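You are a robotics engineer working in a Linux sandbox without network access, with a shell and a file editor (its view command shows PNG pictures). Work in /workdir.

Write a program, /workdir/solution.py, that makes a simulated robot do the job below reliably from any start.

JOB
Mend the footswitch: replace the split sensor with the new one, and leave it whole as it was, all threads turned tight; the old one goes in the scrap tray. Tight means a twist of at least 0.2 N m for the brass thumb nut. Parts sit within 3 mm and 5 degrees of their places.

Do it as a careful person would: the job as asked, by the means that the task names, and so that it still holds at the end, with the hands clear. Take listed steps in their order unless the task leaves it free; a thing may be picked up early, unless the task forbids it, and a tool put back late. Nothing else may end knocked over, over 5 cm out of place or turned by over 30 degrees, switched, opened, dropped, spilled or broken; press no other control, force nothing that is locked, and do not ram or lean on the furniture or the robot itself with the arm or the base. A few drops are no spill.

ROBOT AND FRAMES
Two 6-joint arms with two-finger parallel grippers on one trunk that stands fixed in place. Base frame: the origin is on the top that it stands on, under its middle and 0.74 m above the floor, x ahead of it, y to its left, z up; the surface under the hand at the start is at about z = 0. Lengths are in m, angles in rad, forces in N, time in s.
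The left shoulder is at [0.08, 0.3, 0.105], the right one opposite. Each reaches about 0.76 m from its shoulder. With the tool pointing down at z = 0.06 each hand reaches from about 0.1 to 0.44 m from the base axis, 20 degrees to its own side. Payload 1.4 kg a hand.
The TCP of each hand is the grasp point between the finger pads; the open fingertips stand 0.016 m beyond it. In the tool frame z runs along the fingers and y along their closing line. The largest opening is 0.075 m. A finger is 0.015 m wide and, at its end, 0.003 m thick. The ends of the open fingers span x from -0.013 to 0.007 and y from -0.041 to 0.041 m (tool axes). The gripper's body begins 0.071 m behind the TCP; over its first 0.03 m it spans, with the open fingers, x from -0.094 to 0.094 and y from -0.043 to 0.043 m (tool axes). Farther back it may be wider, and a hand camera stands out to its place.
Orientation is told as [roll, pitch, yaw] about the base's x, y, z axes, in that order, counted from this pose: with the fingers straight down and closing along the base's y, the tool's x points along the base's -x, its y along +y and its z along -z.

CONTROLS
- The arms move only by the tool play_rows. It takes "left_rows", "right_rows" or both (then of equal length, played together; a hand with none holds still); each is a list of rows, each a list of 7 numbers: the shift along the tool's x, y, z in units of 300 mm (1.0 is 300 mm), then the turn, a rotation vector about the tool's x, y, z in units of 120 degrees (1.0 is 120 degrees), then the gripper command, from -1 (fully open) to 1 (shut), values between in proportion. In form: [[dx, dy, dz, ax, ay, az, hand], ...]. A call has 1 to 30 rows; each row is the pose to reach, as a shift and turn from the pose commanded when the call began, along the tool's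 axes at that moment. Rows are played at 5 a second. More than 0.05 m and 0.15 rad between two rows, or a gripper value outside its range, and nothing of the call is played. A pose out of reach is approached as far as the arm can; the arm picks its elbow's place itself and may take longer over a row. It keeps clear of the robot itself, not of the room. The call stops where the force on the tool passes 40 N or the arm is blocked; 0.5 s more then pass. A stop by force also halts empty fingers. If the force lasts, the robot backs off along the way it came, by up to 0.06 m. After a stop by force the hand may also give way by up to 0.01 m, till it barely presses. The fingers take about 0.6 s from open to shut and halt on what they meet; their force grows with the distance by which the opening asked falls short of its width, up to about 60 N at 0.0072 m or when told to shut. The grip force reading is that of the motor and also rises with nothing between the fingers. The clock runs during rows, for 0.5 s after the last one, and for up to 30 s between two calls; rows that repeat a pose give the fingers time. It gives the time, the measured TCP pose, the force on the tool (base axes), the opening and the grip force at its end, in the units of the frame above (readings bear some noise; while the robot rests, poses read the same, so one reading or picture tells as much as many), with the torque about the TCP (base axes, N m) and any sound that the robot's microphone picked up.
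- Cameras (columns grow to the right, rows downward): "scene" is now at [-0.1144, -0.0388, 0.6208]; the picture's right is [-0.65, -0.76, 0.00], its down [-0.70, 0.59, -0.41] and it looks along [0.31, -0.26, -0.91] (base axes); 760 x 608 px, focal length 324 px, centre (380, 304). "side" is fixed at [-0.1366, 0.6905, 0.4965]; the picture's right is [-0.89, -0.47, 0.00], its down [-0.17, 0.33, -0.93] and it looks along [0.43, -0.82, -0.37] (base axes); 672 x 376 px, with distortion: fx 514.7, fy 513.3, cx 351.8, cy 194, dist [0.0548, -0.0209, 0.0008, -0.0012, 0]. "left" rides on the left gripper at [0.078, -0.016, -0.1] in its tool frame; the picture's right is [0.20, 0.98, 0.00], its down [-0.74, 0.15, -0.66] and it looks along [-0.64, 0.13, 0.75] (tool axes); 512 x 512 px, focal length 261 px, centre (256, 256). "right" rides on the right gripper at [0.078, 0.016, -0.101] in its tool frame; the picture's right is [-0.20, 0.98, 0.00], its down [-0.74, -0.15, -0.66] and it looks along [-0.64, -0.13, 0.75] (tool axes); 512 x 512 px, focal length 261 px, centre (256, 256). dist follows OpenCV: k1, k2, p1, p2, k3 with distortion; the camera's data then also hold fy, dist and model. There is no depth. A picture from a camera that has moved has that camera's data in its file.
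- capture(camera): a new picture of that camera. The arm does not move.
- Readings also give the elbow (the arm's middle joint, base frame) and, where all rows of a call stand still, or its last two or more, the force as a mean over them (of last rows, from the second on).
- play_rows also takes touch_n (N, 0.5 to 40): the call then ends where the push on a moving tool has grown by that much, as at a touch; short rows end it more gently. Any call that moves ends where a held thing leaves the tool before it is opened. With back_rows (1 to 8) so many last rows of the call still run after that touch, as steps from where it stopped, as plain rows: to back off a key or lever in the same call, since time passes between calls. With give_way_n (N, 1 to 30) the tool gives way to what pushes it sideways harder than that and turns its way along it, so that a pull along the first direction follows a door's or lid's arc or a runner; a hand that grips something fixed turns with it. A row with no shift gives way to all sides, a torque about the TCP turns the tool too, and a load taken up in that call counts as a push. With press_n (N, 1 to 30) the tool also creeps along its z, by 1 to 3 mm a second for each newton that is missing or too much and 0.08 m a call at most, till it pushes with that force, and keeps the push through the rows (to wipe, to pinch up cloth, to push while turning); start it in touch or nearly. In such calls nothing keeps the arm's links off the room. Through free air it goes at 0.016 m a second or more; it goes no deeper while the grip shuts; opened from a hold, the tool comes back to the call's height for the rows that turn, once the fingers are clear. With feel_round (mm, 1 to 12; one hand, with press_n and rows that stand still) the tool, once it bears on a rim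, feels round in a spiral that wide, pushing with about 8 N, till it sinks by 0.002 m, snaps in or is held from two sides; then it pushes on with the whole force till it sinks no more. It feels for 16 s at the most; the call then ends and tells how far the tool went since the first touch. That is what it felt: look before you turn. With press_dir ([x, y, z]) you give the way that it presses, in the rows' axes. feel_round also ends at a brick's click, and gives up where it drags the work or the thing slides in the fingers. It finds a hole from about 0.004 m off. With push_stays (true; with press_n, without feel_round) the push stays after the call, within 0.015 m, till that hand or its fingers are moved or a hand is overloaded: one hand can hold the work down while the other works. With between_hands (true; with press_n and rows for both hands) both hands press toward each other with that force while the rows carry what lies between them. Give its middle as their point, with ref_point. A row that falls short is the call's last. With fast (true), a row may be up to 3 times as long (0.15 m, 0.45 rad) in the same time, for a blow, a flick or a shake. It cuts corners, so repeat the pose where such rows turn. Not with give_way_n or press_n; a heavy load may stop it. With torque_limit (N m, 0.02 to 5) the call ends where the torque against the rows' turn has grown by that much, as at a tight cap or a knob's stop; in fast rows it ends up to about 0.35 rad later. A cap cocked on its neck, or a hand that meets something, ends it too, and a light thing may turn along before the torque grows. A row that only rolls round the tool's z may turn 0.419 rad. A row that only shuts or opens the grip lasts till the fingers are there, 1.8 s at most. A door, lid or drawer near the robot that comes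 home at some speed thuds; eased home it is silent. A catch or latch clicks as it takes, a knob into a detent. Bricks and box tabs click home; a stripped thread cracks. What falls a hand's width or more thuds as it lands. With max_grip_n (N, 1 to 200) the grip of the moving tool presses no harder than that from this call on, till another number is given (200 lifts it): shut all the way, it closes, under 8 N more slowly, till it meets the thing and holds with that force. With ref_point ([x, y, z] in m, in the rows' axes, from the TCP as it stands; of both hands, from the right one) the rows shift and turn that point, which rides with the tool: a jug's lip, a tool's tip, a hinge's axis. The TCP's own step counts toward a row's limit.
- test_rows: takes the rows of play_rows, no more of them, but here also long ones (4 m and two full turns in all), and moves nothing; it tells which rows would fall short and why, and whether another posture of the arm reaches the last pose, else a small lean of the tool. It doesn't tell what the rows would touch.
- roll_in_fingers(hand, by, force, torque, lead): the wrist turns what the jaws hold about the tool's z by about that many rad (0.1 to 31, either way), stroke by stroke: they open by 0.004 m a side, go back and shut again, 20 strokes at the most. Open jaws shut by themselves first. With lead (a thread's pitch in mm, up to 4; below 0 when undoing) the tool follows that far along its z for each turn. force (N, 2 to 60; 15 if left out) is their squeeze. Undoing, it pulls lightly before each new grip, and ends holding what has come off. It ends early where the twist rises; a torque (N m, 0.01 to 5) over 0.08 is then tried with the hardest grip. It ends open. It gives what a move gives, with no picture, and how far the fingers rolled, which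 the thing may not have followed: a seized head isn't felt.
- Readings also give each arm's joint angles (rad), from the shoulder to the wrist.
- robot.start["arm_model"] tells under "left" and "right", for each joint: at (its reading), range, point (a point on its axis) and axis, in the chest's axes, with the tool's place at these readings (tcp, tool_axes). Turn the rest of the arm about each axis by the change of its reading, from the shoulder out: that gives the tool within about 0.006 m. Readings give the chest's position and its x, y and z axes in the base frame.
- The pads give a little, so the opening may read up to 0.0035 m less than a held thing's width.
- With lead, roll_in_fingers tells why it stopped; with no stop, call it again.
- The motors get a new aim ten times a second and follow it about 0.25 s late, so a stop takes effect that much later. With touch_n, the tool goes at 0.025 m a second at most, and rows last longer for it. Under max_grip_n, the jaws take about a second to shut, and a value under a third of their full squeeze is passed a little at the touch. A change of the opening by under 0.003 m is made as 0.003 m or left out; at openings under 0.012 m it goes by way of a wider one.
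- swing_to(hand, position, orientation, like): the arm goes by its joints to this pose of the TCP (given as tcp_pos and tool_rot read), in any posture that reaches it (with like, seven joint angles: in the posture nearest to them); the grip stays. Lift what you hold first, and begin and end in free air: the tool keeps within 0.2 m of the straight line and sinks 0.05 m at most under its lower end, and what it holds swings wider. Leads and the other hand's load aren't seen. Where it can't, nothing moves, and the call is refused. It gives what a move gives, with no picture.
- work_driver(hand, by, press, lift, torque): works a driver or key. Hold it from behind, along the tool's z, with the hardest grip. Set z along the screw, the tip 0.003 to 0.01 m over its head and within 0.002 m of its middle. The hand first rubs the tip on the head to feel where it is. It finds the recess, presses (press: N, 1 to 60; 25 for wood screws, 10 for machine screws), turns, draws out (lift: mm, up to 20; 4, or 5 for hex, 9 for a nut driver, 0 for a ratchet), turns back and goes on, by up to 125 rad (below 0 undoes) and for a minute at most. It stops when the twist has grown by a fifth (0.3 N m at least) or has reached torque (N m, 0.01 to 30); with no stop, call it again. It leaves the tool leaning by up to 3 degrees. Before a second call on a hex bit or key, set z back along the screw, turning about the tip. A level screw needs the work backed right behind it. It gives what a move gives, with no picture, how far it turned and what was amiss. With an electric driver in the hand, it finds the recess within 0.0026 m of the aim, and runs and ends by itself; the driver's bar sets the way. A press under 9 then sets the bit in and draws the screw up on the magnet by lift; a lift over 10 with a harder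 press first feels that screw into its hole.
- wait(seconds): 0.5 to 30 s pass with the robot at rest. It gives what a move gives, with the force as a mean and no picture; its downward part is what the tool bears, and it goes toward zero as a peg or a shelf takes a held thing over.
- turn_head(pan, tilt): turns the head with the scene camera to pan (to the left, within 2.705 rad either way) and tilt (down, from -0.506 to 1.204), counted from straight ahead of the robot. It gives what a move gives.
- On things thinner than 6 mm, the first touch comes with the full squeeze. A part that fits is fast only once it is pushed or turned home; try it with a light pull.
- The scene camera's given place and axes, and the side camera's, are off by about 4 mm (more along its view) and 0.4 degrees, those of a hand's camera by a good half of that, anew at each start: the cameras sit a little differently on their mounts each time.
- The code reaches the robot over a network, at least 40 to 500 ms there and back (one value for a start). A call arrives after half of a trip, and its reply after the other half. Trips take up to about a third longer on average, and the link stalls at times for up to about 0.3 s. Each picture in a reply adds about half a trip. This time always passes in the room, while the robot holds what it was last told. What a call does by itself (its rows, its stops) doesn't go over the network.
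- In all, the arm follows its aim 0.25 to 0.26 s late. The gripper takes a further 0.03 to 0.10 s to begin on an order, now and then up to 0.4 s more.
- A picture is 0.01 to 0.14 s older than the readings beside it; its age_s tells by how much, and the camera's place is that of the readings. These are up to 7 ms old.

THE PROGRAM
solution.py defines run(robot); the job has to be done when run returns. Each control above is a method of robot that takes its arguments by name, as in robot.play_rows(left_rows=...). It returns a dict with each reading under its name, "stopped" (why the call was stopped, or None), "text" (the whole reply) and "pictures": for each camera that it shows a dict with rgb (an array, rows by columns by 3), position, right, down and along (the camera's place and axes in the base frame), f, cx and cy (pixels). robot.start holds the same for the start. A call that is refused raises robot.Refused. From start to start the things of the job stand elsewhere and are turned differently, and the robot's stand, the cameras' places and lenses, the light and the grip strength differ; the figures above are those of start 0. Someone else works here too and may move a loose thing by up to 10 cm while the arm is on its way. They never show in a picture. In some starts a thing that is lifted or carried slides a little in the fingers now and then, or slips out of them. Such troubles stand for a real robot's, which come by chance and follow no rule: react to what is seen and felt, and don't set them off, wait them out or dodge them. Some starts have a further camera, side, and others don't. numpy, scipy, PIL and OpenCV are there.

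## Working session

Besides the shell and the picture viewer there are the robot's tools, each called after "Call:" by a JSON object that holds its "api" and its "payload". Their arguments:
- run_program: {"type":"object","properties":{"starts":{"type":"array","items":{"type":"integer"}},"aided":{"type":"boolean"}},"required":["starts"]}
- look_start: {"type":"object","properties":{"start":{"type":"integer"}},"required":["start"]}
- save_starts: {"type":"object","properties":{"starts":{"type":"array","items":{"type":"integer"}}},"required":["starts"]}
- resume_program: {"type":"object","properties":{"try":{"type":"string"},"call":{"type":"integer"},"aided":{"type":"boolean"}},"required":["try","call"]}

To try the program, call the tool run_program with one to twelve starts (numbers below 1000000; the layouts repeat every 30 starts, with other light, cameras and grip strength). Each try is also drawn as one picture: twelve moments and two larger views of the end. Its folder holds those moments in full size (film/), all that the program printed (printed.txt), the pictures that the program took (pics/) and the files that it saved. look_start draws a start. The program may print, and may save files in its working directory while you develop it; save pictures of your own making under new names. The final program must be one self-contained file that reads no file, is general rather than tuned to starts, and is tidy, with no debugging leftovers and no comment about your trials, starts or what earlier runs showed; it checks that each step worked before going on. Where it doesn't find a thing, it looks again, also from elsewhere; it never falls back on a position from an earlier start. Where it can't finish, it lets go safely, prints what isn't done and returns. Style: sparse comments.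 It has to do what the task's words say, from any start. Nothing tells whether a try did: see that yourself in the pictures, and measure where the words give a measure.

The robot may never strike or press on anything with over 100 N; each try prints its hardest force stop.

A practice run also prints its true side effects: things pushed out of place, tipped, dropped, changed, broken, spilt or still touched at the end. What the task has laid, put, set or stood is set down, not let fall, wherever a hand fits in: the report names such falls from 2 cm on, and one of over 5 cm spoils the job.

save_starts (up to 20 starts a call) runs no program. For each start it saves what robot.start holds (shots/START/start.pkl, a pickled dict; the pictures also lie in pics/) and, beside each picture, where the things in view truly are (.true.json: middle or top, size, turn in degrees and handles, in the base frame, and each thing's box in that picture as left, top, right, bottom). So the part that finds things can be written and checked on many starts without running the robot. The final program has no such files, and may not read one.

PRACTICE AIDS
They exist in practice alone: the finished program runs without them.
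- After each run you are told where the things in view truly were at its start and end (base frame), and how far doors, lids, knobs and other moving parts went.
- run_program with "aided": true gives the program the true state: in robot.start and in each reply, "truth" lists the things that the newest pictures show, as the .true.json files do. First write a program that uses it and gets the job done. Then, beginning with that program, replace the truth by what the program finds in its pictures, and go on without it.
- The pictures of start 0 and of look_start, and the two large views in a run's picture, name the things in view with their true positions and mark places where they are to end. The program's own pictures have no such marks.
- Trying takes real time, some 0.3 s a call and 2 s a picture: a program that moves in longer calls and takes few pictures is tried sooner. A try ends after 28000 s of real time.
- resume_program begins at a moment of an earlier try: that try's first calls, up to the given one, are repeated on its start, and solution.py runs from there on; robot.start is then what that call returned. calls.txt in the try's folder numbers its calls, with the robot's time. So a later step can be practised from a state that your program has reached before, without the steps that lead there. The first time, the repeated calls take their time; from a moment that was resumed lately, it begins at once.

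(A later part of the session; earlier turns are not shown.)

```bash
cd /workdir && cat src/c_parts.py
```

```text
# ---------------------------------------------------------------- the parts, in their own frames

class Part:
    """A part with its origin under its middle and its length along y.

    size is half its width, half its length and its height; a patch is a colour, a middle and half sizes.
    The hand takes it with the TCP at grasp and its camera towards y; there the part is width wide,
    and the fingers are told to shut to squeeze.
    """

    def __init__(self, name, size, patches, edges=(), rough=None, boxes=None, grasp=(0, 0, 0), width=0, squeeze=0,
                 turn=np.pi):
        self.name, self.size, self.patches, self.width, self.squeeze = name, size, patches, width, squeeze
        self.boxes = boxes or [size]
        self.edges, self.rough = list(edges), list(edges if rough is None else rough)
        self.hold = downward(*grasp, -np.pi / 2)
        self.round = not turn
        self.offsets = (0,) if self.round else [y - grasp[1] for y in (grasp[1], 0.025, -0.025, 0.045, -0.045)]
        self.yaws = [0.0] if self.round else np.arange(0, turn, np.radians(4))
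        self.corners = CORNERS * size
        self.ends = np.array([(0, size[1], 0), (0, -size[1], 0)]) * (not self.round)

    def stages(self, *reaches):
        return [(self.rough if reach > 3 else self.edges, reach) for reach in reaches]


STUDS = (0.097, -0.097)
PLATE_TOP, SEAT, CRADLE_TOP, BAR_REST, NUT_REST, NUT_FREE, STUD_TOP = 0.0102, 0.011, 0.019, 0.027, 0.032, 0.0385, 0.043
TRAY_FLOOR, CARRY, PITCH = 0.004, 0.048, 0.001
OPEN, CLEAR, HARD = 0.075, 0.038, 0.0185
UPRIGHT, ROCK, ROLL_BAR, ROLL_SIDE, ROLL_FLAT = 0.88, 0.68, 0.65, 0.85, 1.03
NUT_GRASP, THREAD_END, HEIGHT_DOUBT, TIGHT = 0.02, 0.038, 0.0015, 0.36

LABEL = rectangle(-0.0509, -0.025, -0.1199, 0.1199, 0.0115)
MOUNT = Part(
    "mount", (0.055, 0.13, 0.04),
    [("blue", (-0.038, 0, 0.0115), (0.013, 0.12)), ("red", (0, 0, 0.033), (0.013, 0.112))],
    edges=[Edges(LABEL, "blue", 6, step=(0.0015, 0.003, 1)),
           Edges(rectangle(-0.0549, 0.0549, -0.1299, 0.1299, PLATE_TOP), "bluish", 3, side=-1),
           Edges(rectangle(0.0322, 0.0498, -0.0139, 0.0139, 0.0201), "light", 5, step=(0.0012, 0.002, 1))],
    turn=2 * np.pi)
BARE_MOUNT = Part("mount", MOUNT.size, MOUNT.patches[:1])
LABEL_PATCH = Edges(LABEL, "patch", 10)

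NUT_TOP = [Edges(circle(0.00335, 0.014, 16), "dark", 2), Edges(circle(0.0125, 0.014), "dark", 3, side=1)]
NUTS = [Part(
    name, (0.0132, 0.0132, 0.014), [("yellow", (0, 0, 0.009), (0.0132,))],
    edges=NUT_TOP + silhouette(circle(0.013, 0.0016), 0.0124, "any", 6),
    rough=NUT_TOP + silhouette(circle(0.013, 0.0016), 0.0124, "yellowish", 3),
    grasp=(0, 0, NUT_GRASP), width=0.0264, squeeze=0.0232, turn=0) for name in ("left nut", "right nut")]
STUDS_OF = dict(zip(NUTS, STUDS))

# A nut that lies on its head shows its domed underside.
FLIP = pose(np.diag([1, -1, -1]), (0, 0, 0.014))
DOME = [Edges(circle(0.0036, 0.014, 16), "dark", 2), Edges(circle(0.0134, 0.0107), "light", 2, side=1)]
UPTURNED = Part("nut", NUTS[0].size, NUTS[0].patches, edges=DOME + silhouette(circle(0.0134, 0.001), 0.0097, "any", 6),
                rough=DOME + silhouette(circle(0.0134, 0.001), 0.0097, "yellowish", 3))

BAR = Part(
    "bar", (0.013, 0.112, 0.019), [("red", (0, 0, 0.005), (0.013, 0.112))],
    edges=silhouette(rectangle(-0.0129, 0.0129, -0.1119, 0.1119, 0), 0.005, "reddish")
    + [edges for y in STUDS for edges in silhouette(circle(0.0039, 0, 20, y=y)[::-1], 0.005, "reddish", 5)],
    boxes=[(0.013, 0.112, 0.005), (0.006, 0.05, 0.019)], grasp=(0, 0.028, 0.0255), width=0.012, squeeze=0.005)

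NEW = Part(
    "new sensor", (0.01, 0.075, 0.016), [("blue", (0, 0, 0.012), (0.01, 0.0665))],
    edges=[edges for s in (1, -1) for edges in (
        Edges([(0.01 * s, -0.064 * s, 0.016), (0.01 * s, 0.064 * s, 0.016)], "bluish", 8, side=-1, closed=False),
        Edges([(0.009 * s, 0.0665 * s, 0.016), (-0.009 * s, 0.0665 * s, 0.016)], "blue", 6, step=0.001, closed=False, span=2))],
    grasp=(0, 0, 0.0195), width=0.02, squeeze=0.015)

OLD = Part(
    "split sensor", (0.01, 0.075, 0.016), [("green", (0, y, 0.015), (0.01, 0.0035)) for y in (0.07, -0.07)],
    edges=[Edges(rectangle(-0.01, 0.01, y - 0.0035, y + 0.0035, 0.016), "greenish", 3, step=0.001) for y in (0.07, -0.07)],
    grasp=(0, 0, 0.0195), width=0.02, squeeze=0.015)

OLD_BODY = Part("split sensor", OLD.size, [("brown", (0, 0, 0.014), (0.011, 0.066))])

TRAY = Part("tray", (0.05, 0.1, 0.028), [("yellow", (0, 0, 0.024), (0.05, 0.1))])

# The mount's plate, cradle, junction box and studs.
FIXTURES = [(shift(), (0.055, 0.13, 0.0115)), (shift(), (0.0145, 0.105, CRADLE_TOP)), (shift(0.041), (0.009, 0.014, 0.02)),
            *[(shift(0, y), (0.003, 0.003, STUD_TOP)) for y in STUDS]]

FINGER = np.array([(-0.0571, 0.0028, -0.04), (-0.0095, 0, 0.0139), (0.0047, 0, 0.0157),
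                   (0.0047, 0.003, 0.0157), (0.0045, 0.0079, -0.0109), (0.0046, 0.0184, -0.036)])
HAND_BODY = [(x, y, z) for x in (-0.085, 0.012) for y in (-0.06, 0.06) for z in (-0.066, -0.1)]


def fit_fallen(picture, part, T):
    """A part's pose, fitted from a guess T at how it has fallen, and a score for the fit."""
    if part.round:
        model, turn = (part, np.eye(4)) if apply(inv(T), picture.pose[:3, 3])[2] > 0.007 else (UPTURNED, FLIP)
        T, share = refine(picture, T @ turn, (0.004, 0.004, 0.004, 0.25, 0.25, 0.03), model.stages(12, 8, 5, 3, 2, 2))
        return T @ turn, share
    for reaches in ((12, 8, 5, 3), (3, 2, 2)):
        edges = box_outline(part.boxes, apply(inv(T), picture.pose[:3, 3]), "reddish" if part is BAR else "any")
        T, share = refine(picture, T, (0.003, 0.005, 0.004, 0.05, 0.2, 0.03), [(edges, reach) for reach in reaches])
    return T, red_within(picture, T) * (share > 0.3 and T[2, 2] > -0.62) if part is BAR else share


def fit_sensor(picture, part, T):
    """The pose of a sensor near T by its outline, however it is propped, but as if not rolled; or None."""
    eye, best, least = picture.pose[:3, 3], None, 0.45
    ray = apply(T, part.patches[0][1] * UP) - eye
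    for z, along, pitch, roll in itertools.product((0.016, 0.028, 0.04), (0, 0.01, -0.01), (0, 0.2, -0.2), (0, 0.8, 1.57, -0.8)):
        middle = level(*(eye + ray * (z - eye[2]) / ray[2]), heading(T)) @ twist([0, along, -0.006, pitch, 0, 0])
        other, share = fit_fallen(picture, part, middle @ twist([0, 0, 0, 0, roll, 0]) @ shift(z=-0.008))
        if share > least:
            best, least = other @ shift(z=0.008), share
    note("  split", best, round(least, 2))  # dev
    if best is None:
        return None
    return level(*best[:3, 3], heading(best)) @ twist([0, 0, -0.008, np.arcsin(best[2, 1]), 0, 0])


def gold_side(picture, T):
    """Where the new sensor at T shows its gold bands: up, up and to one side, or down if not at all."""
    bands = [[(x, end * y, 0.016) for y in np.arange(0.064, 0.078, 0.002) for end in (1, -1)] for x in (0.0055, -0.0055)]
    right, left = picture.top_view(apply(T, bands), "yellow")[0].sum(1) > 1.5
    note("  gold", picture.top_view(apply(T, bands), "yellow")[0].sum(1) / 1000)  # dev
    return T[:3, 0] * (int(right) - int(left)) + UP * (1 if right or left else -1)


def red_within(picture, T):
    """By how many pixels red outweighs other colours within the outline of the bar at T."""
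    inside = np.zeros_like(picture.hidden)
    for box in BAR.boxes:
        cv2.fillPoly(inside, [picture.hull(inv(picture.pose) @ T, CORNERS * box)], 1)
    return (COLOURS["red"](*(plane[inside > picture.hidden] + 5 for plane in picture.planes)) - 0.5).sum()


def threaded(T):
    """Whether the bar at T lies in line with the studs and so low that both must be in its holes."""
    x, _, z = apply(T, BAR.ends).T
    return abs(x).max() < 0.004 and abs(T[1, 3]) < 0.02 and T[2, 3] > CRADLE_TOP and z.max() < BAR_REST + 0.004


def rocked(T, z, angle):
    """The hand with its fingertips at the height z of a nut at T, leaning about their closing line."""
    return T @ pose(rodrigues([angle, 0, 0]), (0, 0, z)) @ downward(0, 0, 0, -np.pi / 2) @ shift(0.0025, 0, -0.015)


def finger_outline(width, side):
    return (FINGER + [0, width / 2, 0]) * [1, side, 1]


def finger_points(width):
    return np.array([(x, side * (width / 2 + y), 0.016 - back)
                     for back in np.arange(0, 0.046, 0.005) for side in (1, -1) for y in (0, 0.003 + 0.22 * back)
                     for x in np.linspace(-0.008 - 0.88 * back, 0.005, 6)])
```

```bash
cd /workdir && cat src/d_arm.py; cat src/dev.py
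```

```text
# ---------------------------------------------------------------- an arm with its camera

class Arm:
    """One arm. Poses are true ones in the mount's frame; the joints' errors are learnt by eye."""

    FRICTION = np.array([0.0055, 0.007, 0.007, 0.004, 0.005, 0.0055])
    PLAY = np.array([0.003, 0.002, 0.002, 0.003, 0.003, 0.003])

    def __init__(self, robot, hand, things):
        self.robot, self.hand, self.things, self.mount = robot, hand, things, np.eye(4)
        model = robot.start["arm_model"][hand]
        chest = np.array(robot.start["chest position"])
        self.moving = [i for i, axis in enumerate(model["axis"]) if any(axis)]
        self.home, self.limits, self.points, self.axes = (
            np.array(model[key], float)[self.moving] for key in ("at", "range", "point", "axis"))
        self.points += chest
        self.axes /= norm(self.axes, axis=1, keepdims=True)
        self.tool = pose(Rotation.from_matrix(np.array(model["tool_axes"]).T).as_matrix(), model["tcp"] + chest)
        self.read(robot.start)
        self.aim = self.q.copy()
        self.opening, self.load, self.held = OPEN, None, None
        self.woken = self.sighted = False
        self.eye = inv(self.fk(self.q)) @ Picture(robot.start["pictures"][hand]).pose
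        # Unknowns: six joint offsets, the mount's x, y and yaw, and six joints' play at present.
        self.errors = np.zeros(15)
        self.spread = np.diag(np.r_[[0.04] * 6, 0.01, 0.01, 0.03, self.PLAY] ** 2)
        self.seen_at = self.q.copy()

    def fk(self, q, jacobian=False):
        T, axes, points = np.eye(4), [], []
        for axis, point, angle in zip(self.axes, self.points, q - self.home):
            axes.append(T[:3, :3] @ axis)
            points.append(apply(T, point))
            R = rodrigues(axis * angle)
            T = T @ pose(R, point - R @ point)
        T = T @ self.tool
        if jacobian:
            return T, np.c_[np.cross(axes, T[:3, 3] - points), axes].T
        return T

    def ik(self, T, q):
        """Joint angles near q for a pose in the base frame, or None."""
        for _ in range(40):
            now, J = self.fk(q, True)
            miss = np.r_[T[:3, 3] - now[:3, 3], untwist(pose(T[:3, :3] @ now[:3, :3].T))[3:]]
            if abs(miss).max() < 2e-6:
                return q
            step = np.linalg.solve(J.T @ J + 1e-6 * np.eye(6), J.T @ miss)
            q = q + step / max(1, abs(step).max() / 0.4)
        return None

    def read(self, reply):
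        self.reply = reply
        turn = Rotation.from_euler("xyz", reply[self.hand + "_tool_rot"]).as_matrix() @ DOWN
        rough = np.array(reply[self.hand + "_joint angles"])[self.moving]
        q = self.ik(pose(turn, reply[self.hand + "_tcp_pos"]), rough)
        self.q = rough if q is None else q
        self.width = reply[self.hand + "_width"]
        return reply

    def base(self, errors=None):
        """The mount's frame in the base frame."""
        e = self.errors if errors is None else errors
        return self.mount @ level(e[6], e[7], 0, e[8])

    def where(self, q=None, errors=None):
        e = self.errors if errors is None else errors
        return inv(self.base(e)) @ self.fk((self.q if q is None else q) + e[:6] + e[9:])

    def joints_for(self, T, margin=0.03):
        """The readings at which the tool truly is at T, or None if it is out of reach."""
        T = self.base() @ T
        out = self.outward(T[:3, 3] - 0.044 * T[:3, 0])
        azimuth = np.arctan2(out[1], out[0])
        roll = wrap(heading(T) - azimuth) * np.sign(self.axes[5, 2])
        q = self.ik(T, np.array([azimuth * self.axes[0, 2], 0.3, 1.6, 1.2, 1.57, roll]))
        if q is None:
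            return None
        q = q - self.errors[:6] - self.errors[9:]
        return q if (q > self.limits[:, 0] + margin).all() and (q < self.limits[:, 1] - margin).all() else None

    def play(self, path, widths=None, **options):
        """Commands these joint angles, one row for each, with one opening or one for each row."""
        widths = np.broadcast_to(self.opening if widths is None else widths, len(path))
        origin = inv(self.fk(self.aim))
        steps = [untwist(origin @ self.fk(q)) for q in path]
        rows = [np.r_[s[:3] / 0.3, s[3:] / np.radians(120), 1 - 2 * w / OPEN].tolist() for s, w in zip(steps, widths)]
        reply = self.read(self.robot.play_rows(**{self.hand + "_rows": rows}, **options))
        self.aim, self.opening = path[-1].copy(), widths[-1]
        halted = reply["stopped"] or any("out of reach" in key for key in reply)
        note("play", self, len(rows), options)  # dev
        if halted:
            self.restart()
        if self.load and not self.grips():
            raise Mishap("the %s slipped out" % self.load.name)
        if halted:
            raise Mishap("the %s arm was stopped" % self.hand)

    def restart(self):
        """After a stop the commanded pose is unknown, so the arm is told to be where it is."""
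        self.aim = self.q.copy()
        with contextlib.suppress(self.robot.Refused):
            self.read(self.robot.swing_to(
                hand=self.hand, position=self.reply[self.hand + "_tcp_pos"],
                orientation=self.reply[self.hand + "_tool_rot"], like=self.reply[self.hand + "_joint angles"]))
            note("play", self, 0, "restart")  # dev

    def against_friction(self, path, insist=False):
        """Leads each joint by its friction in the way that it last has to go; with insist, by its lag if that is more."""
        led, at, way = [], self.q, np.zeros(6)
        for q in path:
            moves = abs(q - at) > 0.0015
            way, at = np.where(moves, np.sign(q - at), way), np.where(moves, q, at)
            led.append(q + way * np.clip(insist * way * (self.aim - self.q), self.FRICTION, 0.02))
        return led

    def move(self, T, opening=None, pace=0.03, insist=False):
        """Moves to the true pose T by at most pace a row, in a straight line unless that passes the arm's foot."""
        goal = self.joints_for(T, margin=-0.06)
        if goal is None:
            raise Mishap("a pose is out of the %s arm's reach" % self.hand)
        a, b = self.fk(self.aim), self.fk(goal)
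        turn = (goal - self.aim)[[0, 5]] @ np.sign(self.axes[[0, 5], 2])
        turn += wrap(heading(b) - heading(a) - turn)
        tilt = untwist(inv(level(0, 0, 0, turn) @ a) @ b)[3:]
        count = int(np.ceil(max(1, norm(b[:3, 3] - a[:3, 3]) / pace, (abs(turn) + norm(tilt)) / 0.12)))
        nearest = min(norm(self.outward(a[:3, 3])), norm(self.outward(b[:3, 3])), 0.18)
        path, q = [], self.aim
        for s in np.arange(1, count + 1) / count:
            R = rodrigues([0, 0, s * turn]) @ a[:3, :3] @ rodrigues(s * tilt)
            point = a[:3, 3] + s * (b[:3, 3] - a[:3, 3])
            point[:2] += self.outward(point) * max(0, nearest / norm(self.outward(point)) - 1)
            q = self.ik(pose(R, point), q)
            if q is None:
                path = np.linspace(self.aim, goal, 2 * count + 1)[1:]
                break
            q = np.clip(q, self.limits[:, 0] + 0.01, self.limits[:, 1] - 0.01)
            path.append(q)
        path = self.against_friction(path, insist)
        for k in range(0, len(path), 28):
            self.play(path[k:k + 28], opening)

    def travel(self, T, opening=None):
        """Goes to T over whatever stands on the mount."""
        now = self.where()
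        if apart(now, T) > 0.008 or abs(wrap(heading(now) - heading(T))) > 0.15:
            height = 0.078
            if self.load:
                height = CARRY + now[2, 3] - apply(now @ self.held, self.load.ends)[:, 2].min()
            self.rise(height)
            if T[2, 3] < height - 0.003:
                self.move(raised(T, height), opening)
        self.move(T, opening, pace=0.03 if apart(self.where(), T) > 0.008 else 0.015)

    def hover(self, T, opening=None):
        """Goes to T, over the mount, and makes sure of it by a look."""
        for _ in range(3):
            self.travel(T, opening)
            picture = self.look()
            if picture.mounted and apart(self.where(), T) < 0.008:
                return picture
        raise Mishap("the %s hand has lost sight of the footswitch" % self.hand)

    def rise(self, height=0.08):
        now = self.where()
        if now[2, 3] < height - 0.003:
            self.move(raised(now, height), pace=0.012)

    def outward(self, point):
        """The level way from the arm's foot to a point of the base frame."""
        return point[:2] - self.points[0, :2]

    def reaches(self, T):
        """Whether the hand gets to T, and over it, and keeps clear of the arm's foot."""
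        tool = self.base() @ T
        out = self.outward(tool[:3, 3])
        turn = abs(wrap(heading(tool) - np.arctan2(out[1], out[0])))
        if norm(out) < 0.128 + 0.016 * turn or norm(self.outward((tool @ self.eye)[:3, 3])) < 0.096:
            return False
        return all(self.joints_for(raised(T, z), margin=0.06) is not None for z in (T[2, 3], 0.08))

    def rest_pose(self, radius=0.22):
        """The hand drawn in towards its shoulder, on the side away from the other arm."""
        x, y, _ = self.points[0]
        azimuth = np.sign(y) * 0.3
        return inv(self.base()) @ downward(x + radius * np.cos(azimuth), y + radius * np.sin(azimuth), 0.125, azimuth)

    def yaw_range(self, y):
        """How far the hand can be turned either way over the stud at y."""
        out = self.outward(apply(self.base(), [0, y, 0]))
        middle = np.arctan2(out[1], out[0]) - heading(self.base())
        ends = []
        for way in (-1, 1):
            turn = 1.0
            while turn < 2.2 and self.joints_for(downward(0, y, 0.055, middle + way * (turn + 0.05)), 0.05) is not None:
                turn += 0.05
            ends.append(middle + way * turn)
        return ends

    def arc(self, y, z0, z1, yaw0, yaw1, rate=0.42):
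        """Joint angles that turn the hand about the stud at y, easing in and out."""
        count = int(np.ceil(abs(yaw1 - yaw0) / rate)) + 1
        steps = np.minimum(1, np.minimum(np.arange(count) + 1, count - np.arange(count)) / 2)
        path = [self.joints_for(downward(0, y, z0 + s * (z1 - z0), yaw0 + s * (yaw1 - yaw0)), margin=0.02)
                for s in np.cumsum(steps) / steps.sum()]
        if any(q is None for q in path):
            raise Mishap("the %s hand cannot turn there" % self.hand)
        return path

    def way_back(self, y, z, yaw0, yaw1):
        """Joint angles that turn the open hand back round a nut, hopping over the bar."""
        high = z + 0.0035
        return self.arc(y, z, high, yaw0, yaw0) + self.arc(y, high, high, yaw0, yaw1) + self.arc(y, high, z, yaw1, yaw1)

    def stroke(self, y, z0, z1, yaw0, yaw1, squeeze, back=True, rate=0.42):
        """Grips a nut and turns it; with back, lets go and turns the hand back."""
        path = self.arc(y, z0, z1, yaw0, yaw1, rate)
        count = len(path)
        path = self.against_friction(path + (self.way_back(y, z1, yaw1, yaw0) if back else []))
        path = [self.aim] + path[:count] + [path[count - 1]] * 2 * back + path[count:]
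        self.play(path, [squeeze if k <= count + 1 else CLEAR for k in range(len(path))], fast=True)
        if apart(self.where(), shift(0, y)) > 0.007 or (back and abs(self.twist()) > 0.35):
            raise Mishap("the %s hand caught on something" % self.hand)

    def twist(self):
        return self.reply[self.hand + "_ft_torque"][2]

    def pull(self):
        return -self.reply[self.hand + "_wrist_force"][2]

    def grip(self, opening):
        self.play([self.aim], opening)

    def grips(self):
        return self.reply[self.hand + "_gripper_force"] > 4 and self.width > self.opening + 0.0007

    def spans(self, part):
        return abs(self.width + 0.0015 - part.width) < 0.0028

    def take(self, part, T):
        """Notes that the shut fingers hold a part that lay at T."""
        if not (self.grips() and self.spans(part)):
            raise Mishap("the fingers missed the %s" % part.name)
        picture = self.look()
        lay = inv(self.where() @ inv(part.hold)) @ T
        held = inv(part.hold) @ twist([0, lay[1, 3], lay[2, 3], np.arctan2(-lay[1, 2], lay[2, 2]), 0, 0])
        self.load, self.held = part, inv(self.where()) @ aligned(self.where() @ held, self.things[part])
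        return self.see_load(picture, (0.001, 0.002, 0.0003, 0.003, 0.003, 0) if part.round else
                             (0.001, 0.002, 0.001, 0.01, 0.01, 0.01))

    def see_load(self, picture, loose=(0.0005, 0.001, 0.0001, 0.001, 0.001, 0.002)):
        """Measures how the part lies in the fingers, and gives its pose. While it is carried it may have slid."""
        part, tool = self.load, self.where()
        T, share = refine(picture, tool @ self.held, loose, part.stages(5, 3, 2, 2))
        if T[2, 3] > CARRY - 0.006:
            slid, better = refine(picture, tool @ self.held, (0.001, 0.003 if part.round else 0.005, 0.004, 0.04, 0.01, 0.01),
                                  part.stages(14, 9, 5, 3, 2, 2))
            if better > share + 0.15:
                T, share = slid, better
        if share > 0.35:
            self.held = inv(tool) @ T
        note("  held", inv(part.hold @ self.held), round(share, 2), tool @ self.held)  # dev
        return tool @ self.held

    def let_go(self):
        """Opens the fingers and gives the place of what they held."""
        part, T = self.load, self.where() @ self.held
        self.load = None
        self.grip(max(part.width, self.width) + 0.013)
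        return T

    def snap(self):
        picture = Picture(self.robot.capture(camera=self.hand)["pictures"][self.hand])
        to_camera = inv(self.eye)
        picture.pose = self.where() @ self.eye
        picture.cover(to_camera, HAND_BODY)
        for side in (1, -1):
            corners = finger_outline(self.width, side)
            picture.cover(to_camera, corners[:5])
            root = corners[5] + [0, 0.02 * side, -0.03]
            picture.cover(to_camera, [corners[0], corners[4], corners[5], root, root - [0, 0.035 * side, 0]])
        return picture

    def calibrate_eye(self):
        """Finds the camera's true place on the hand from the outline of the open fingers."""
        picture = Picture(self.robot.capture(camera=self.hand)["pictures"][self.hand])
        outlines = [Edges(finger_outline(self.width, side)[::-side], "dark", 3, step=0.002, closed=False)
                    for side in (1, -1)]
        x, _, good, seen = fit(picture, lambda x: inv(self.eye @ twist(x)), np.diag(np.repeat([0.003, 0.003], 3) ** 2),
                               [(outlines, reach) for reach in (14, 9, 5, 3, 2, 2)])
        note("eye", x, good, seen)  # dev
        if good > 0.5 * seen:
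            self.eye = self.eye @ twist(x)
        return good > 0.5 * seen

    def learn(self, picture, stages, T=np.eye(4), loose=(0,) * 6, moved=None):
        """Corrects the arm's errors by a part that lies within loose of T. Gives the part's pose, or None.

        moved is the mount's rough pose, if it is not where it was thought to be.
        """
        start = np.zeros(21)
        if moved is not None:
            start[6:9] = *moved[:2, 3], heading(moved)
        turned = abs(self.q - self.seen_at)
        drift = np.r_[[0.004 * norm(turned)] * 6, [0.0002 + norm(start[6:8]) + 0.2 * abs(start[8])] * 3,
                      self.PLAY * (0.3 + np.minimum(1, turned / 0.006))]
        drift[8] *= 4
        spread = block_diag(self.spread + np.diag(drift ** 2), np.diag(np.maximum(loose, 1e-6) ** 2))

        def place(x):
            return inv(self.where(errors=self.errors + x[:15]) @ self.eye) @ T @ twist(x[15:])

        # Few edges tell the place along the mount, so the fit is begun from three.
        fits = [fit(picture, place, spread, stages, start + along * np.eye(21)[7]) for along in (0, 0.006, -0.006)]
        x, spread, good, seen = max(fits, key=lambda f: f[2] - 0.3 * f[0] @ np.linalg.solve(spread, f[0]))
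        note("sight", self, x[:15], good, seen)  # dev
        across = sum(picture.matches(place(x), edges.only(abs(edges.along[:, 0]) > 0.9)) for edges in stages[-1][0])
        if good < max(40, 0.4 * seen) or (moved is not None and (good < 0.55 * seen or across < 12)):
            return None
        self.errors += x[:15]
        self.spread, self.seen_at = spread[:15, :15], self.q.copy()
        picture.pose = self.where() @ self.eye
        return T @ twist(x[15:])

    def solids(self, but=None):
        """The parts of the job as boxes, where they are thought to be."""
        places = {**self.things, self.load: self.where() @ self.held} if self.load else self.things
        return [(T, box) for part, T in places.items() if T is not None and part not in (but, TRAY) for box in part.boxes]

    def look(self):
        """Takes a picture and, where it shows the mount, corrects the arm's errors by it."""
        picture = self.snap()
        hidden = picture.hidden.copy()
        if self.load:
            picture.cover(inv(self.eye) @ self.held, self.load.corners, 3)

        def sight(*reaches, moved=None):
            eye = apply(inv(shift() if moved is None else moved), picture.pose[:3, 3])
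            patch, label, plate, box = (edges.only(edges.clearance(eye, self.solids()) > 0.0015)
                                        for edges in (LABEL_PATCH, *MOUNT.edges))
            stages = [([patch, box][:1 + (reach <= 10)], reach) for reach in reaches]
            stages += [([label, box], 6)] + [([label, plate, box], reach) for reach in (3, 2, 2)]
            return self.learn(picture, stages, moved=moved) is not None

        if norm(self.q - self.seen_at) > 0.5:
            picture.mounted = self.sighted and (sight(16, 10) or sight() or sight(40, 25, 15, 10))
        else:
            picture.mounted = self.sighted and (sight() or sight(16, 10) or sight(40, 25, 15, 10))
        if not picture.mounted:
            T, share = spot(picture, BARE_MOUNT, (0, 0, 0), 0.13, np.radians(np.arange(-44, 45, 4)))
            picture.mounted = share > 0.25 and sight(40, 25, 15, 10, moved=T)
        self.sighted |= picture.mounted
        picture.hidden = hidden
        keep(self, picture)  # dev
        return picture

import pickle, os
np.set_printoptions(precision=2, suppress=True, linewidth=200)
KEPT = []
import builtins
_log = open('log.txt', 'w')
def print(*a):
    builtins.print(*a, file=_log, flush=True)
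    if str(a[0]).startswith(('MISHAP', 'Stopped', 'The hands')): builtins.print(*a)
def fmt(T):
    e = Rotation.from_matrix(T[:3, :3] @ (DOWN if T[2, 2] < 0 else np.eye(3))).as_euler('xyz')
    return '[%.1f %.1f %.1f|%.1f %.1f %.1f]' % (*(T[:3, 3] * 1000), *np.degrees(e))
def note(kind, *a):
    if kind == 'MISHAP':
        import traceback; print('MISHAP', *a); print(traceback.format_exc()[-500:])
    elif kind == 'play':
        s = a[0]; r = s.reply
        print('  %.0fs play' % r['time'], s.hand[0], a[1], a[2] or '', fmt(s.where()), 'aim-q', ((s.aim - s.q) * 1000).round(), 'w%.1f' % (s.width * 1000), 'F', r[s.hand + '_wrist_force'], 'M', r[s.hand + '_ft_torque'][2], 'G', r[s.hand + '_gripper_force'], r['stopped'] or '', extra(r))
    elif kind == 'sight':
        s = a[0]; print('  sight', fmt(s.where(errors=s.errors + a[1])), 'was', fmt(s.where()), a[2:])
    else:
        print(kind, *[fmt(x) if isinstance(x, np.ndarray) and x.shape == (4, 4) else x * 1000 if isinstance(x, np.ndarray) else x for x in a])
def extra(r):
    return [l for l in r['text'].split('\n') if not l.startswith(('time', 'left_', 'right_', 'chest', 'head pan', 'left joints allow', 'right joints allow'))] or ''
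def keep(arm, picture):
    n = len(KEPT); KEPT.append(n)
    os.makedirs('k', exist_ok=True)
    pickle.dump(dict(rgb=picture.rgb.astype(np.uint8), pose=picture.pose, eye=arm.eye, q=arm.q, width=arm.width, errors=arm.errors.copy(), hand=arm.hand, time=arm.reply['time'], mounted=picture.mounted, hidden=picture.hidden, f=picture.f, truth=getattr(arm.robot, 'last_truth', None), base=arm.base(), at={p.name: T for p, T in arm.things.items()}, held=arm.held, load=arm.load and arm.load.name), open('k%03d.pkl' % n, 'wb'))
    print('  pic', n, truths(arm))
def truths(arm):
    out = []
    for t in getattr(arm.robot, 'last_truth', []):
        if t['name'] in ('sensor', 'split sensor', 'red pressure bar', 'brass thumb nut', 'sensor mount') and (t['foot_top_z'][1] > 0.05 or t['tilt']):
            out.append('%s %s yaw %s tilt %s z %s' % (t['name'], t['centre'], t['yaw'], t['tilt'], t['foot_top_z']))
    return '; '.join(out)
def truth(robot, reply, name):
    return [t for t in reply['truth'] if t['name'] == name]

class Counting:
    def __init__(self, robot, n=0):
        self._r, self.n = robot, n
    def __getattr__(self, name):
        a = getattr(self._r, name)
        if not callable(a) or name == 'Refused':
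            return a
        def f(**k):
            self.n += 1
            r = a(**k)
            if 'truth' in r: self.last_truth = r['truth']
            return r
        return f
import time as _time
_T0 = _time.time()
SHORT = dict(zip(["find the footswitch", "take off the left nut", "take off the right nut", "take off the bar", "scrap the split sensor", "fit the new sensor", "put back the bar", "put back and tighten the left nut", "put back and tighten the right nut"], "survey undo0 undo1 baroff scrap new baron nut0 nut1".split()))
def checkpoint(job, name):
    name = SHORT.get(name, name)
    arms = [{k: v for k, v in a.__dict__.items() if k not in ('robot', 'things')} for a in job.arms]
    for a in arms: a['load'] = a['load'] and a['load'].name
    for a in arms: a['reply'] = {k: v for k, v in a['reply'].items() if k != 'pictures'}
    pickle.dump(({p.name: T for p, T in job.at.items()}, job.head, arms, job.robot.n), open('cp_%s.pkl' % name, 'wb'))
    print('=== checkpoint', name, 'call', job.robot.n, 'sim', max(a['reply']['time'] for a in arms), 'real %.0f' % (_time.time() - _T0))
    return name == STOP
def restore(robot, path):
    at, head, arms, n = pickle.load(open(path, 'rb'))
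    parts = {p.name: p for p in (*NUTS, BAR, NEW, OLD, TRAY)}
    job = Job.__new__(Job); job.robot = Counting(robot, n); job.arms = []; job.head = head; job.axis = dict.fromkeys((*NUTS, BAR, NEW, OLD, TRAY), UP)
    job.at = {parts[k]: T for k, T in at.items()}
    for a in arms:
        arm = Arm.__new__(Arm); arm.__dict__.update(a); arm.robot = job.robot; arm.things = job.at; arm.load = parts.get(a['load']); job.arms.append(arm)
    job.arm = job.arms[0]
    return job
def dev_begin(job, robot, steps):
    if RESUME:
        return restore(robot, '/workdir/runs/%s/cp_%s.pkl' % RESUME), steps[[SHORT[s[0]] for s in steps].index(RESUME[1]) + 1:]
    return Job(Counting(robot)), steps
DROP = ()
_play, _dropped, _rng, _step = Arm.play, set(), np.random.default_rng(), [0]
def _dropping(self, path, widths=None, **options):
    if self.load and any(d in self.load.name for d in DROP) and not options and (self.load.name, _step[0]) not in _dropped:
        a, b = self.where() @ self.held, self.where(path[-1]) @ self.held
        if min(a[2, 3], b[2, 3]) > 0.04 and apart(a, b) > 0.02:
            _dropped.add((self.load.name, _step[0]))
            near = [k for k in range(len(path)) if abs((self.where(path[k]) @ self.held)[1, 3]) < 0.22] or [0]
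            k = int(_rng.choice(near)); path = path[:k + 2]
            widths = [self.opening] * k + [self.load.width + 0.008] * (len(path) - k)
            print('DROP', self.load.name, fmt(self.where(path[k]) @ self.held))
    return _play(self, path, widths, **options)
Arm.play = _dropping
_checkpoint = checkpoint
def checkpoint(job, name):
    _step[0] += 1
    return _checkpoint(job, name)
```

```bash
cd /workdir && sed -n 1,365p src/e_job.py
```

```text
# ---------------------------------------------------------------- the job

class Job:
    def __init__(self, robot):
        self.robot = robot
        self.head = robot.start["pictures"]["scene"]["position"]
        self.at = {BAR: shift(z=BAR_REST), OLD: shift(z=SEAT), NEW: None, TRAY: None,
                   **{nut: shift(0, y, NUT_REST) for nut, y in STUDS_OF.items()}}
        self.axis = dict.fromkeys(self.at, UP)
        self.arms = [Arm(robot, hand, self.at) for hand in ("left", "right")]

    # ------------------------------------------------------------ finding things

    def overview(self, target):
        """A picture from the head, turned towards a point of the base frame."""
        towards = target - np.array(self.head)
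        tilt = np.arctan2(-towards[2], norm(towards[:2]))
        self.robot.turn_head(pan=float(np.arctan2(towards[1], towards[0])), tilt=float(np.clip(tilt, 0, 1.2)))
        return Picture(self.robot.capture(camera="scene")["pictures"]["scene"])

    def survey(self):
        """Finds the footswitch and what belongs to it, and makes the nearer arm ready."""
        picture = Picture(self.robot.start["pictures"]["scene"])
        mount, share = spot(picture, MOUNT, (0.25, 0, 0), 0.5)
        for y in (-0.3, 0.3, 0):
            if share > 0.35:
                break
            for arm in self.arms:
                if arm.points[0, 1] * y > 0:
                    arm.move(arm.rest_pose(0.16))
            other = self.overview(np.array([0.25, y, 0]))
            T, more = spot(other, MOUNT, (0.25, y, 0), 0.4)
            if more > share:
                picture, mount, share = other, T, more
        if share < 0.2:
            raise Trouble("the footswitch is not to be seen")
        picture.pose = inv(mount) @ picture.pose
        for part in (NEW, TRAY):
            self.at[part] = self.spot(picture, part, np.eye(4), 0.5)
        for arm in self.arms:
            arm.mount = mount
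        self.arms.sort(key=lambda arm: norm(arm.points[0, :2] - mount[:2, 3]))
        self.use(self.arm)

    def use(self, arm):
        """Clears the way for an arm; before its first work it looks at its fingers and at the mount."""
        for idle in self.arms:
            if idle is not arm and idle.woken and apart(idle.where(), idle.rest_pose()) > 0.03:
                idle.travel(idle.rest_pose())
        if arm.woken:
            return
        arm.move(arm.rest_pose(), OPEN)
        shoulder = apply(inv(arm.base()), arm.points[0])[:2]
        outward, distance = np.arctan2(-shoulder[1], -shoulder[0]), norm(shoulder)
        x, y = shoulder * (1 - min(distance, 0.33) / distance)
        sightings, calibrated = 0, False
        for turn, z in ((0, 0.125), (0.9, 0.1), (-0.9, 0.1), (0.4, 0.125), (-0.4, 0.11)):
            arm.move(downward(x, y, z, outward + turn))
            calibrated = calibrated or arm.calibrate_eye()
            sightings += arm.look().mounted
            if calibrated and sightings >= 3:
                break
        if arm is self.arm and not sightings:
            raise Trouble("the %s hand does not see the footswitch" % arm.hand)
        arm.woken = True

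    def floor(self, x, y):
        if abs(x) < 0.055 and abs(y) < 0.13:
            return PLATE_TOP
        return TRAY_FLOOR if self.in_tray([(x, y, 0)]) else 0.0

    def support(self, x, y, z):
        """The height nearest to z at which a part may lie there."""
        floor = self.floor(x, y)
        return min([floor] + [SEAT, BAR_REST, NUT_REST] * (floor == PLATE_TOP), key=lambda height: abs(height - z))

    def in_tray(self, points):
        tray = self.at[TRAY]
        return tray is not None and (abs(apply(inv(tray), points)[:, :2]) < TRAY.size[:2]).all()

    def spot(self, picture, part, around, radius):
        """A part's rough pose, turned as near as can be to around; look-alikes are left out."""
        hidden, view = picture.hidden.copy(), inv(picture.pose)
        if part is NEW:
            picture.cover(view, LABEL, 3)
        if part in NUTS or part is TRAY:
            for nut in NUTS:
                if nut is not part and apart(self.at[nut], around) > 0.02:
                    picture.cover(view @ self.at[nut], nut.corners * ((3, 3, 1) if radius > 0.2 else 0.9), 1)
        if part in NUTS and self.at[TRAY] is not None:
            picture.cover(view @ raised(self.at[TRAY], 0), TRAY.corners * (1.2, 1.1, 1))
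        T, share = spot(picture, part, around[:3, 3], radius)
        if part is OLD and share < 0.4 and radius > 0.05:
            other, more = spot(picture, OLD_BODY, raised(around, 0.014)[:3, 3], radius)
            if more > 0.1:
                T, share = other, 0.4
        picture.hidden = hidden
        if share < {OLD: 0.22, TRAY: 0.3}.get(part, 0.45 if radius > 0.2 else 0.25):
            return None
        return level(*T[:3, 3], heading(around) + (0 if part.round else wrap(heading(T) - heading(around), np.pi)))

    def height_on_stud(self, picture, nut, z):
        T, share = refine(picture, shift(0, STUDS_OF[nut], z), (0.001, 0.001, 0.003, 0, 0, 0), nut.stages(7, 4, 2, 2))
        return T[2, 3] if share > 0.4 and NUT_REST - 0.003 < T[2, 3] < NUT_FREE + 0.0025 else None

    def tumbled(self, picture, part, T, upright=None, share=0):
        """Notes where the top of a part near T points. If it has fallen over, gives an upright pose in its place.

        upright is the best pose that was found for it as it should lie, and share how well that fits.
        """
        self.axis[part], half = UP, UP * part.size[2] / 2
        if part is NEW and upright is not None:
            self.axis[part] = gold_side(picture, upright)
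        if part in (OLD, NEW) and (share < 0.42 or (self.axis[part] != UP).any()):
            T = fit_sensor(picture, part, T)
            if part is NEW and T is not None:
                self.axis[part] = gold_side(picture, T)
            return T
        if part.round and share < 0.7:
            least = max(share + 0.05, 0.27)
            guesses = [(0, yaw, tilt) for tilt, count in ((0, 1), (0.8, 6), (1.57, 10), (2.35, 6), (3.14, 1))
                       for yaw in np.arange(count) * 2 * np.pi / count]
        elif part is BAR and share < 0.55:
            least = 300 if upright is None else max(300, 1.1 * red_within(picture, upright))
            guesses = itertools.product((0, 0.013, -0.013, 0.026, -0.026), [0], (0, 1, -1, 1.57, -1.57, 2, -2))
        else:
            return None
        eye, z = picture.pose[:3, 3], self.floor(*T[:2, 3])
        ray = apply(T, part.patches[0][1]) - eye
        if part.round and gap([(self.at[BAR], BAR.boxes[0])], np.linspace(eye, eye + ray * eye[2] / -ray[2], 150)).min() < 0.002:
            z = NUT_REST
        middle, best = eye + ray * (z + 0.011 - eye[2]) / ray[2], None
        for along, yaw, tilt in guesses:
            guess = level(*middle, heading(T) + yaw) @ twist([0, along, 0, 0, tilt, 0]) @ shift(*-half)
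            other, more = fit_fallen(picture, part, guess)
            if more > least:
                best, least = other, more
        if best is None or best[2, 2] > UPRIGHT:
            return None
        self.axis[part], middle = best[:3, 2], apply(best, half)
        foot = middle[2] - half[2] * np.cos(lean(best)) - part.size[0] * np.sin(lean(best))
        z, ray = self.support(*middle[:2], foot), middle - eye
        note("  tumbled", best[:3, 2], round(least, 2), round(share, 2), middle, z)  # dev
        return level(*(middle + part.round * ray * (z - foot) / ray[2])[:2], z, heading(T if part.round else best))

    def locate(self, arm, part, guess):
        """A part's pose as the hand's camera sees it near guess, or None."""
        picture = arm.look()
        T = self.spot(picture, part, guess, 0.025)
        if T is None or apart(T, guess) > 0.02:
            T = self.spot(picture, part, guess, 0.12)
        if T is None:
            return fit_sensor(picture, part, guess) if part is OLD else None
        spin = 0 if part.round else 0.05
        ray = apply(T, (0, 0, part.patches[0][1][2])) - picture.pose[:3, 3]
        free, share = None, 0.2
        for z in [T[2, 3]] + [z for z in (0.003, 0.018, 0.034) if abs(z - T[2, 3]) > 0.007]:
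            other, more = refine(picture, shift(*ray * (z - T[2, 3]) / ray[2]) @ T,
                                 (0.006, 0.006, 0.012, 0.08, 0.08 if part.round else 0.02, spin),
                                 part.stages(12, 8, 5, 3, 2, 2))
            if more > share + 0.1:
                free, share = other, more
            if share > 0.55:
                break
        if part is BAR and free is not None and threaded(free):
            self.axis[part] = UP
            return aligned(shift(z=BAR_REST), free)
        fallen = self.tumbled(picture, part, T, free, share)
        if fallen is not None or free is None:
            return fallen
        if part.round and apart(free, shift(0, STUDS_OF[part])) < 0.005:
            z = self.height_on_stud(picture, part, free[2, 3])
            if z:
                return level(0, STUDS_OF[part], z, heading(guess))
        z = self.support(*free[:3, 3])
        if not picture.mounted and part is NEW and lean(free) < 0.12:
            flat = arm.learn(picture, part.stages(12, 8, 5, 3, 2, 2), flattened(T, z), (0.01, 0.01, 0, 0, 0, 0.05))
            return free if flat is None else flat
        sunk = free[2, 3] < self.floor(*free[:2, 3]) - 0.002 and lean(free) < 0.2
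        if sunk or (abs(z - free[2, 3]) < (0.006 if part.round else 0.004) and lean(free) < 0.1):
            flat, flat_share = refine(picture, flattened(shift(*ray * (z - free[2, 3]) / ray[2]) @ free, z),
                                      (0.004, 0.004, 0, 0, 0, spin), part.stages(6, 3, 2, 2))
            if flat_share > 0.6 * share or (sunk and part.round):
                return flat
        return free

    def search(self, part, arm):
        """Yields likely places of a part, as seen from the head and then by the hand from further places."""
        last = self.at[part]
        around = np.eye(4) if last is None else flattened(last, 0)
        for offset in (None, (0, 0, 0), (0, 0.03, 1), (0, -0.03, -1), (0, 0.15, 0), (0, -0.15, 0),
                       (0.06, 0.3, 0), (0.06, -0.3, 0), (-0.06, 0.07, 0), (0.08, -0.07, 0)):
            pictures = []
            if offset:
                view = self.view_pose(arm, np.clip(around[0, 3] + offset[0], -0.06, 0.04), around[1, 3] + offset[1], offset[2])
                if view is None:
                    continue
                self.use(arm)
                arm.travel(view, None if arm.load else OPEN)
                pictures.append(arm.look())
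            pictures.append(self.overview(apply(arm.base(), around[:3, 3])))
            pictures[-1].pose = inv(arm.base()) @ pictures[-1].pose
            radii = (0.5,) if last is None else (0.06, 0.15) if part is OLD else (0.06, 0.3)
            for picture, radius in itertools.product(pictures, radii):
                T = self.spot(picture, part, around, radius)
                if T is not None:
                    yield raised(T, max(T[2, 3], self.floor(*T[:2, 3])))

    def view_pose(self, arm, x, y, turn):
        out = np.array([x, y]) - apply(inv(arm.base()), arm.points[0])[:2]
        T = downward(x, y, 0.115, np.arctan2(out[1], out[0]) + turn)
        return T if arm.reaches(T) else None

    # ------------------------------------------------------------ taking and placing

    def facing(self, arm, part, T, along=0.0):
        """Of the like poses of a part, the one in which the arm holds it best, or None.

        along is how far from its usual place the part is to be gripped.
        """
        hold = inv(arm.held) if arm.load is part else shift(0, along) @ part.hold
        best, least = None, np.inf
        for turn in np.arange(0, 6.28, np.pi / 12 if part.round else np.pi):
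            like = T @ level(0, 0, 0, turn)
            if arm.reaches(like @ hold):
                cost = abs(arm.joints_for(like @ hold)[5] - (arm.q[5] if arm.load in NUTS else 0))
                cost += (9 if part is BAR else 0.5) * (turn > 0 and not part.round)
                if part.round:
                    fingers = apply(shift(z=0.003) @ like @ hold, finger_points(part.width + 0.012))
                    cost -= 1000 * min(gap(FIXTURES + arm.solids(but=part), fingers).min(), 0.004)
                    cost += 60 * self.askew(part, like)
                if cost < least:
                    best, least = like, cost
        return best

    def askew(self, part, T):
        """How far the fingers' closing line at T is from a diameter of a nut."""
        return abs(self.axis[part] @ T[:3, 0]) if part.round else 0

    def grasp(self, part, T, arms):
        """The first arm that can take a part at T, if need be off its middle: arm, pose and offset, or None."""
        for along in part.offsets:
            for arm in arms:
                like = self.facing(arm, part, T, along)
                if like is not None:
                    return arm, like, along
        return None

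    def aside(self, part, arms):
        """A free place for a part that these arms reach."""
        places = [level(0, y, 0, np.pi / 2) for y in (0.19, 0.24, 0.29, -0.17)]
        if part.round:
            places = [shift(0.037, 1.14 * side * STUDS_OF[part], PLATE_TOP) for side in (1, -1)] + places
        else:
            places = [shift(x, y) for y in (0.04, -0.04, 0.1) for x in (0.085, 0.135)] + places + [shift(0.085, -0.1)]
        for T in places:
            points = apply(T, np.linspace(*part.ends, 20))
            gaps = [(abs(apply(inv(place), points)[:, :2]) - other.size[:2]).max(1).min()
                    for other, place in self.at.items() if other is not part and place is not None]
            if min(gaps) > part.size[0] + 0.008 and all(self.facing(arm, part, T) is not None for arm in arms):
                return T
        raise Trouble("there is no free place for the %s" % part.name)

    def approach(self, part, arm, T, along):
        """Brings the open fingers round a part, by looks on the way down; None if it is not there."""
        opening = part.width + (0.012 if part.round else 0.024)
        near = False
        for _ in range(8):
            hold = shift(0, along) @ part.hold
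            tool = shift(z=part.size[2] + 0.022 - hold[2, 3]) @ T @ hold
            if not near:
                tool = raised(tool, np.clip(tool[2, 3] + 0.04, 0.085, 0.1))
                if arm.joints_for(tool) is None:
                    tool = raised(tool, 0.08)
            arm.travel(tool, opening)
            seen = self.locate(arm, part, T)
            if seen is None:
                return None
            astray = abs(apply(inv(T) @ seen, part.ends)[:, :2] - part.ends[:, :2]).max()
            self.at[part], T = aligned(seen, T if self.at[part] is None else self.at[part]), seen
            if part.round and self.on_stud(part):
                raise Mishap("the %s is on its stud" % part.name)
            if max(astray, apart(arm.where(), T @ hold)) > 0.02 or self.askew(part, T) > 0.3 or not arm.reaches(T @ hold):
                grasp, near = self.grasp(part, T, [arm]), False
                if grasp is None:
                    raise Mishap("the %s is out of reach" % part.name)
                _, T, along = grasp
            elif near and astray < 0.004:
                arm.move(T @ hold, pace=0.008)
                return T
            else:
                near = True
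        return None

    def pick(self, part, arm):
        """Finds a part and lifts it with this arm; from a place that is awkward for it, the part is first brought nearer."""
        known = [] if self.at[part] is None else [self.at[part]]
        for T in itertools.chain(known, self.search(part, arm)):
            grasp = self.grasp(part, T, [arm]) or self.grasp(part, T, self.arms)
            if grasp is None:
                continue
            taker = grasp[0]
            self.use(taker)
            T = self.approach(part, *grasp)
            if T is not None:
                self.seize(taker, part, T)
                if taker is not arm or (part is not OLD and abs((part.hold @ arm.held)[1, 3]) > 0.012):
                    self.put_down(taker, self.aside(part, [taker, arm]))
                    self.pick(part, arm)
                return
        raise Trouble("the %s is not to be found within reach" % part.name)

    def seize(self, arm, part, T):
        """Grips a part at T and lifts it. One that has fallen over is stood up first, to be taken anew."""
        arm.grip(part.squeeze)
        if self.axis[part][2] > UPRIGHT and (part.round or arm.spans(part)):
            arm.take(part, T)
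            self.lift(arm)
            return
        if part is BAR and not arm.grips():
            # Upside down, it has no handle on top.
            arm.grip(CLEAR)
            arm.move(shift(z=-0.014) @ arm.where(), pace=0.005)
            T = shift(z=-0.014) @ T
        arm.grip(np.clip(arm.width - 0.004, 0, part.squeeze))
        if not arm.grips():
            raise Mishap("the fingers missed the %s" % part.name)
        arm.load, arm.held = part, inv(arm.where()) @ T
        self.lift(arm)
        if part is not OLD:
            (self.stand_up if part.round else self.roll_up)(arm)
            raise Mishap("the %s had fallen over" % part.name)

    def turning_place(self, arm, tools):
        """A free place before the mount where the hand can take the poses that tools gives for it."""
        now = heading(arm.where() @ arm.held)
        places = [*itertools.product((0.1, 0.115), (0, 0.05, 0.1, 0.15, 0.2, -0.05)), (0.115, 0.3), (0.135, 0.3)]
        for yaw, (x, y) in itertools.product(sorted((0, np.pi), key=lambda yaw: abs(wrap(yaw - now))), places):
            place = level(x, y, 0, yaw)
            room = gap(arm.solids(but=arm.load), apply(place, np.linspace((0, -0.1, 0), (0, 0.1, 0), 20))).min()
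            if room > 0.02 and all(arm.reaches(T) for T in [place @ inv(arm.held), *tools(place)]):
                return place
        raise Trouble("there is no room to turn the %s over" % arm.load.name)

    def roll_up(self, arm):
        """Sets a long part that is held askew down leaning so far that it settles a quarter turn nearer upright."""
        part, T = arm.load, arm.where() @ arm.held
        if part is BAR:
            self.tumbled(arm.look(), part, T)
            known, angle = arm.width < 0.022, ROLL_BAR * (arm.width > 0.014)
        elif arm.width < part.width - 0.0035:
            known, angle = True, ROLL_SIDE
        else:
            known, angle = False, ROLL_FLAT * (self.axis[part][2] < 0)
        top = (0.3, 0, 0) + known * self.axis[part]
        leaning = twist([0, 0, 0.014, 0, -angle * np.sign(top @ T[:3, 0]), 0]) @ shift(z=-0.013)
        place = self.turning_place(arm, lambda place: [place @ leaning @ inv(arm.held)])
        if abs(wrap(heading(place) - heading(T))) > 0.5:
            arm.rise(0.125)
            arm.move(raised(place @ inv(arm.held), 0.125))
        arm.travel(raised(place, CARRY) @ inv(arm.held))
```

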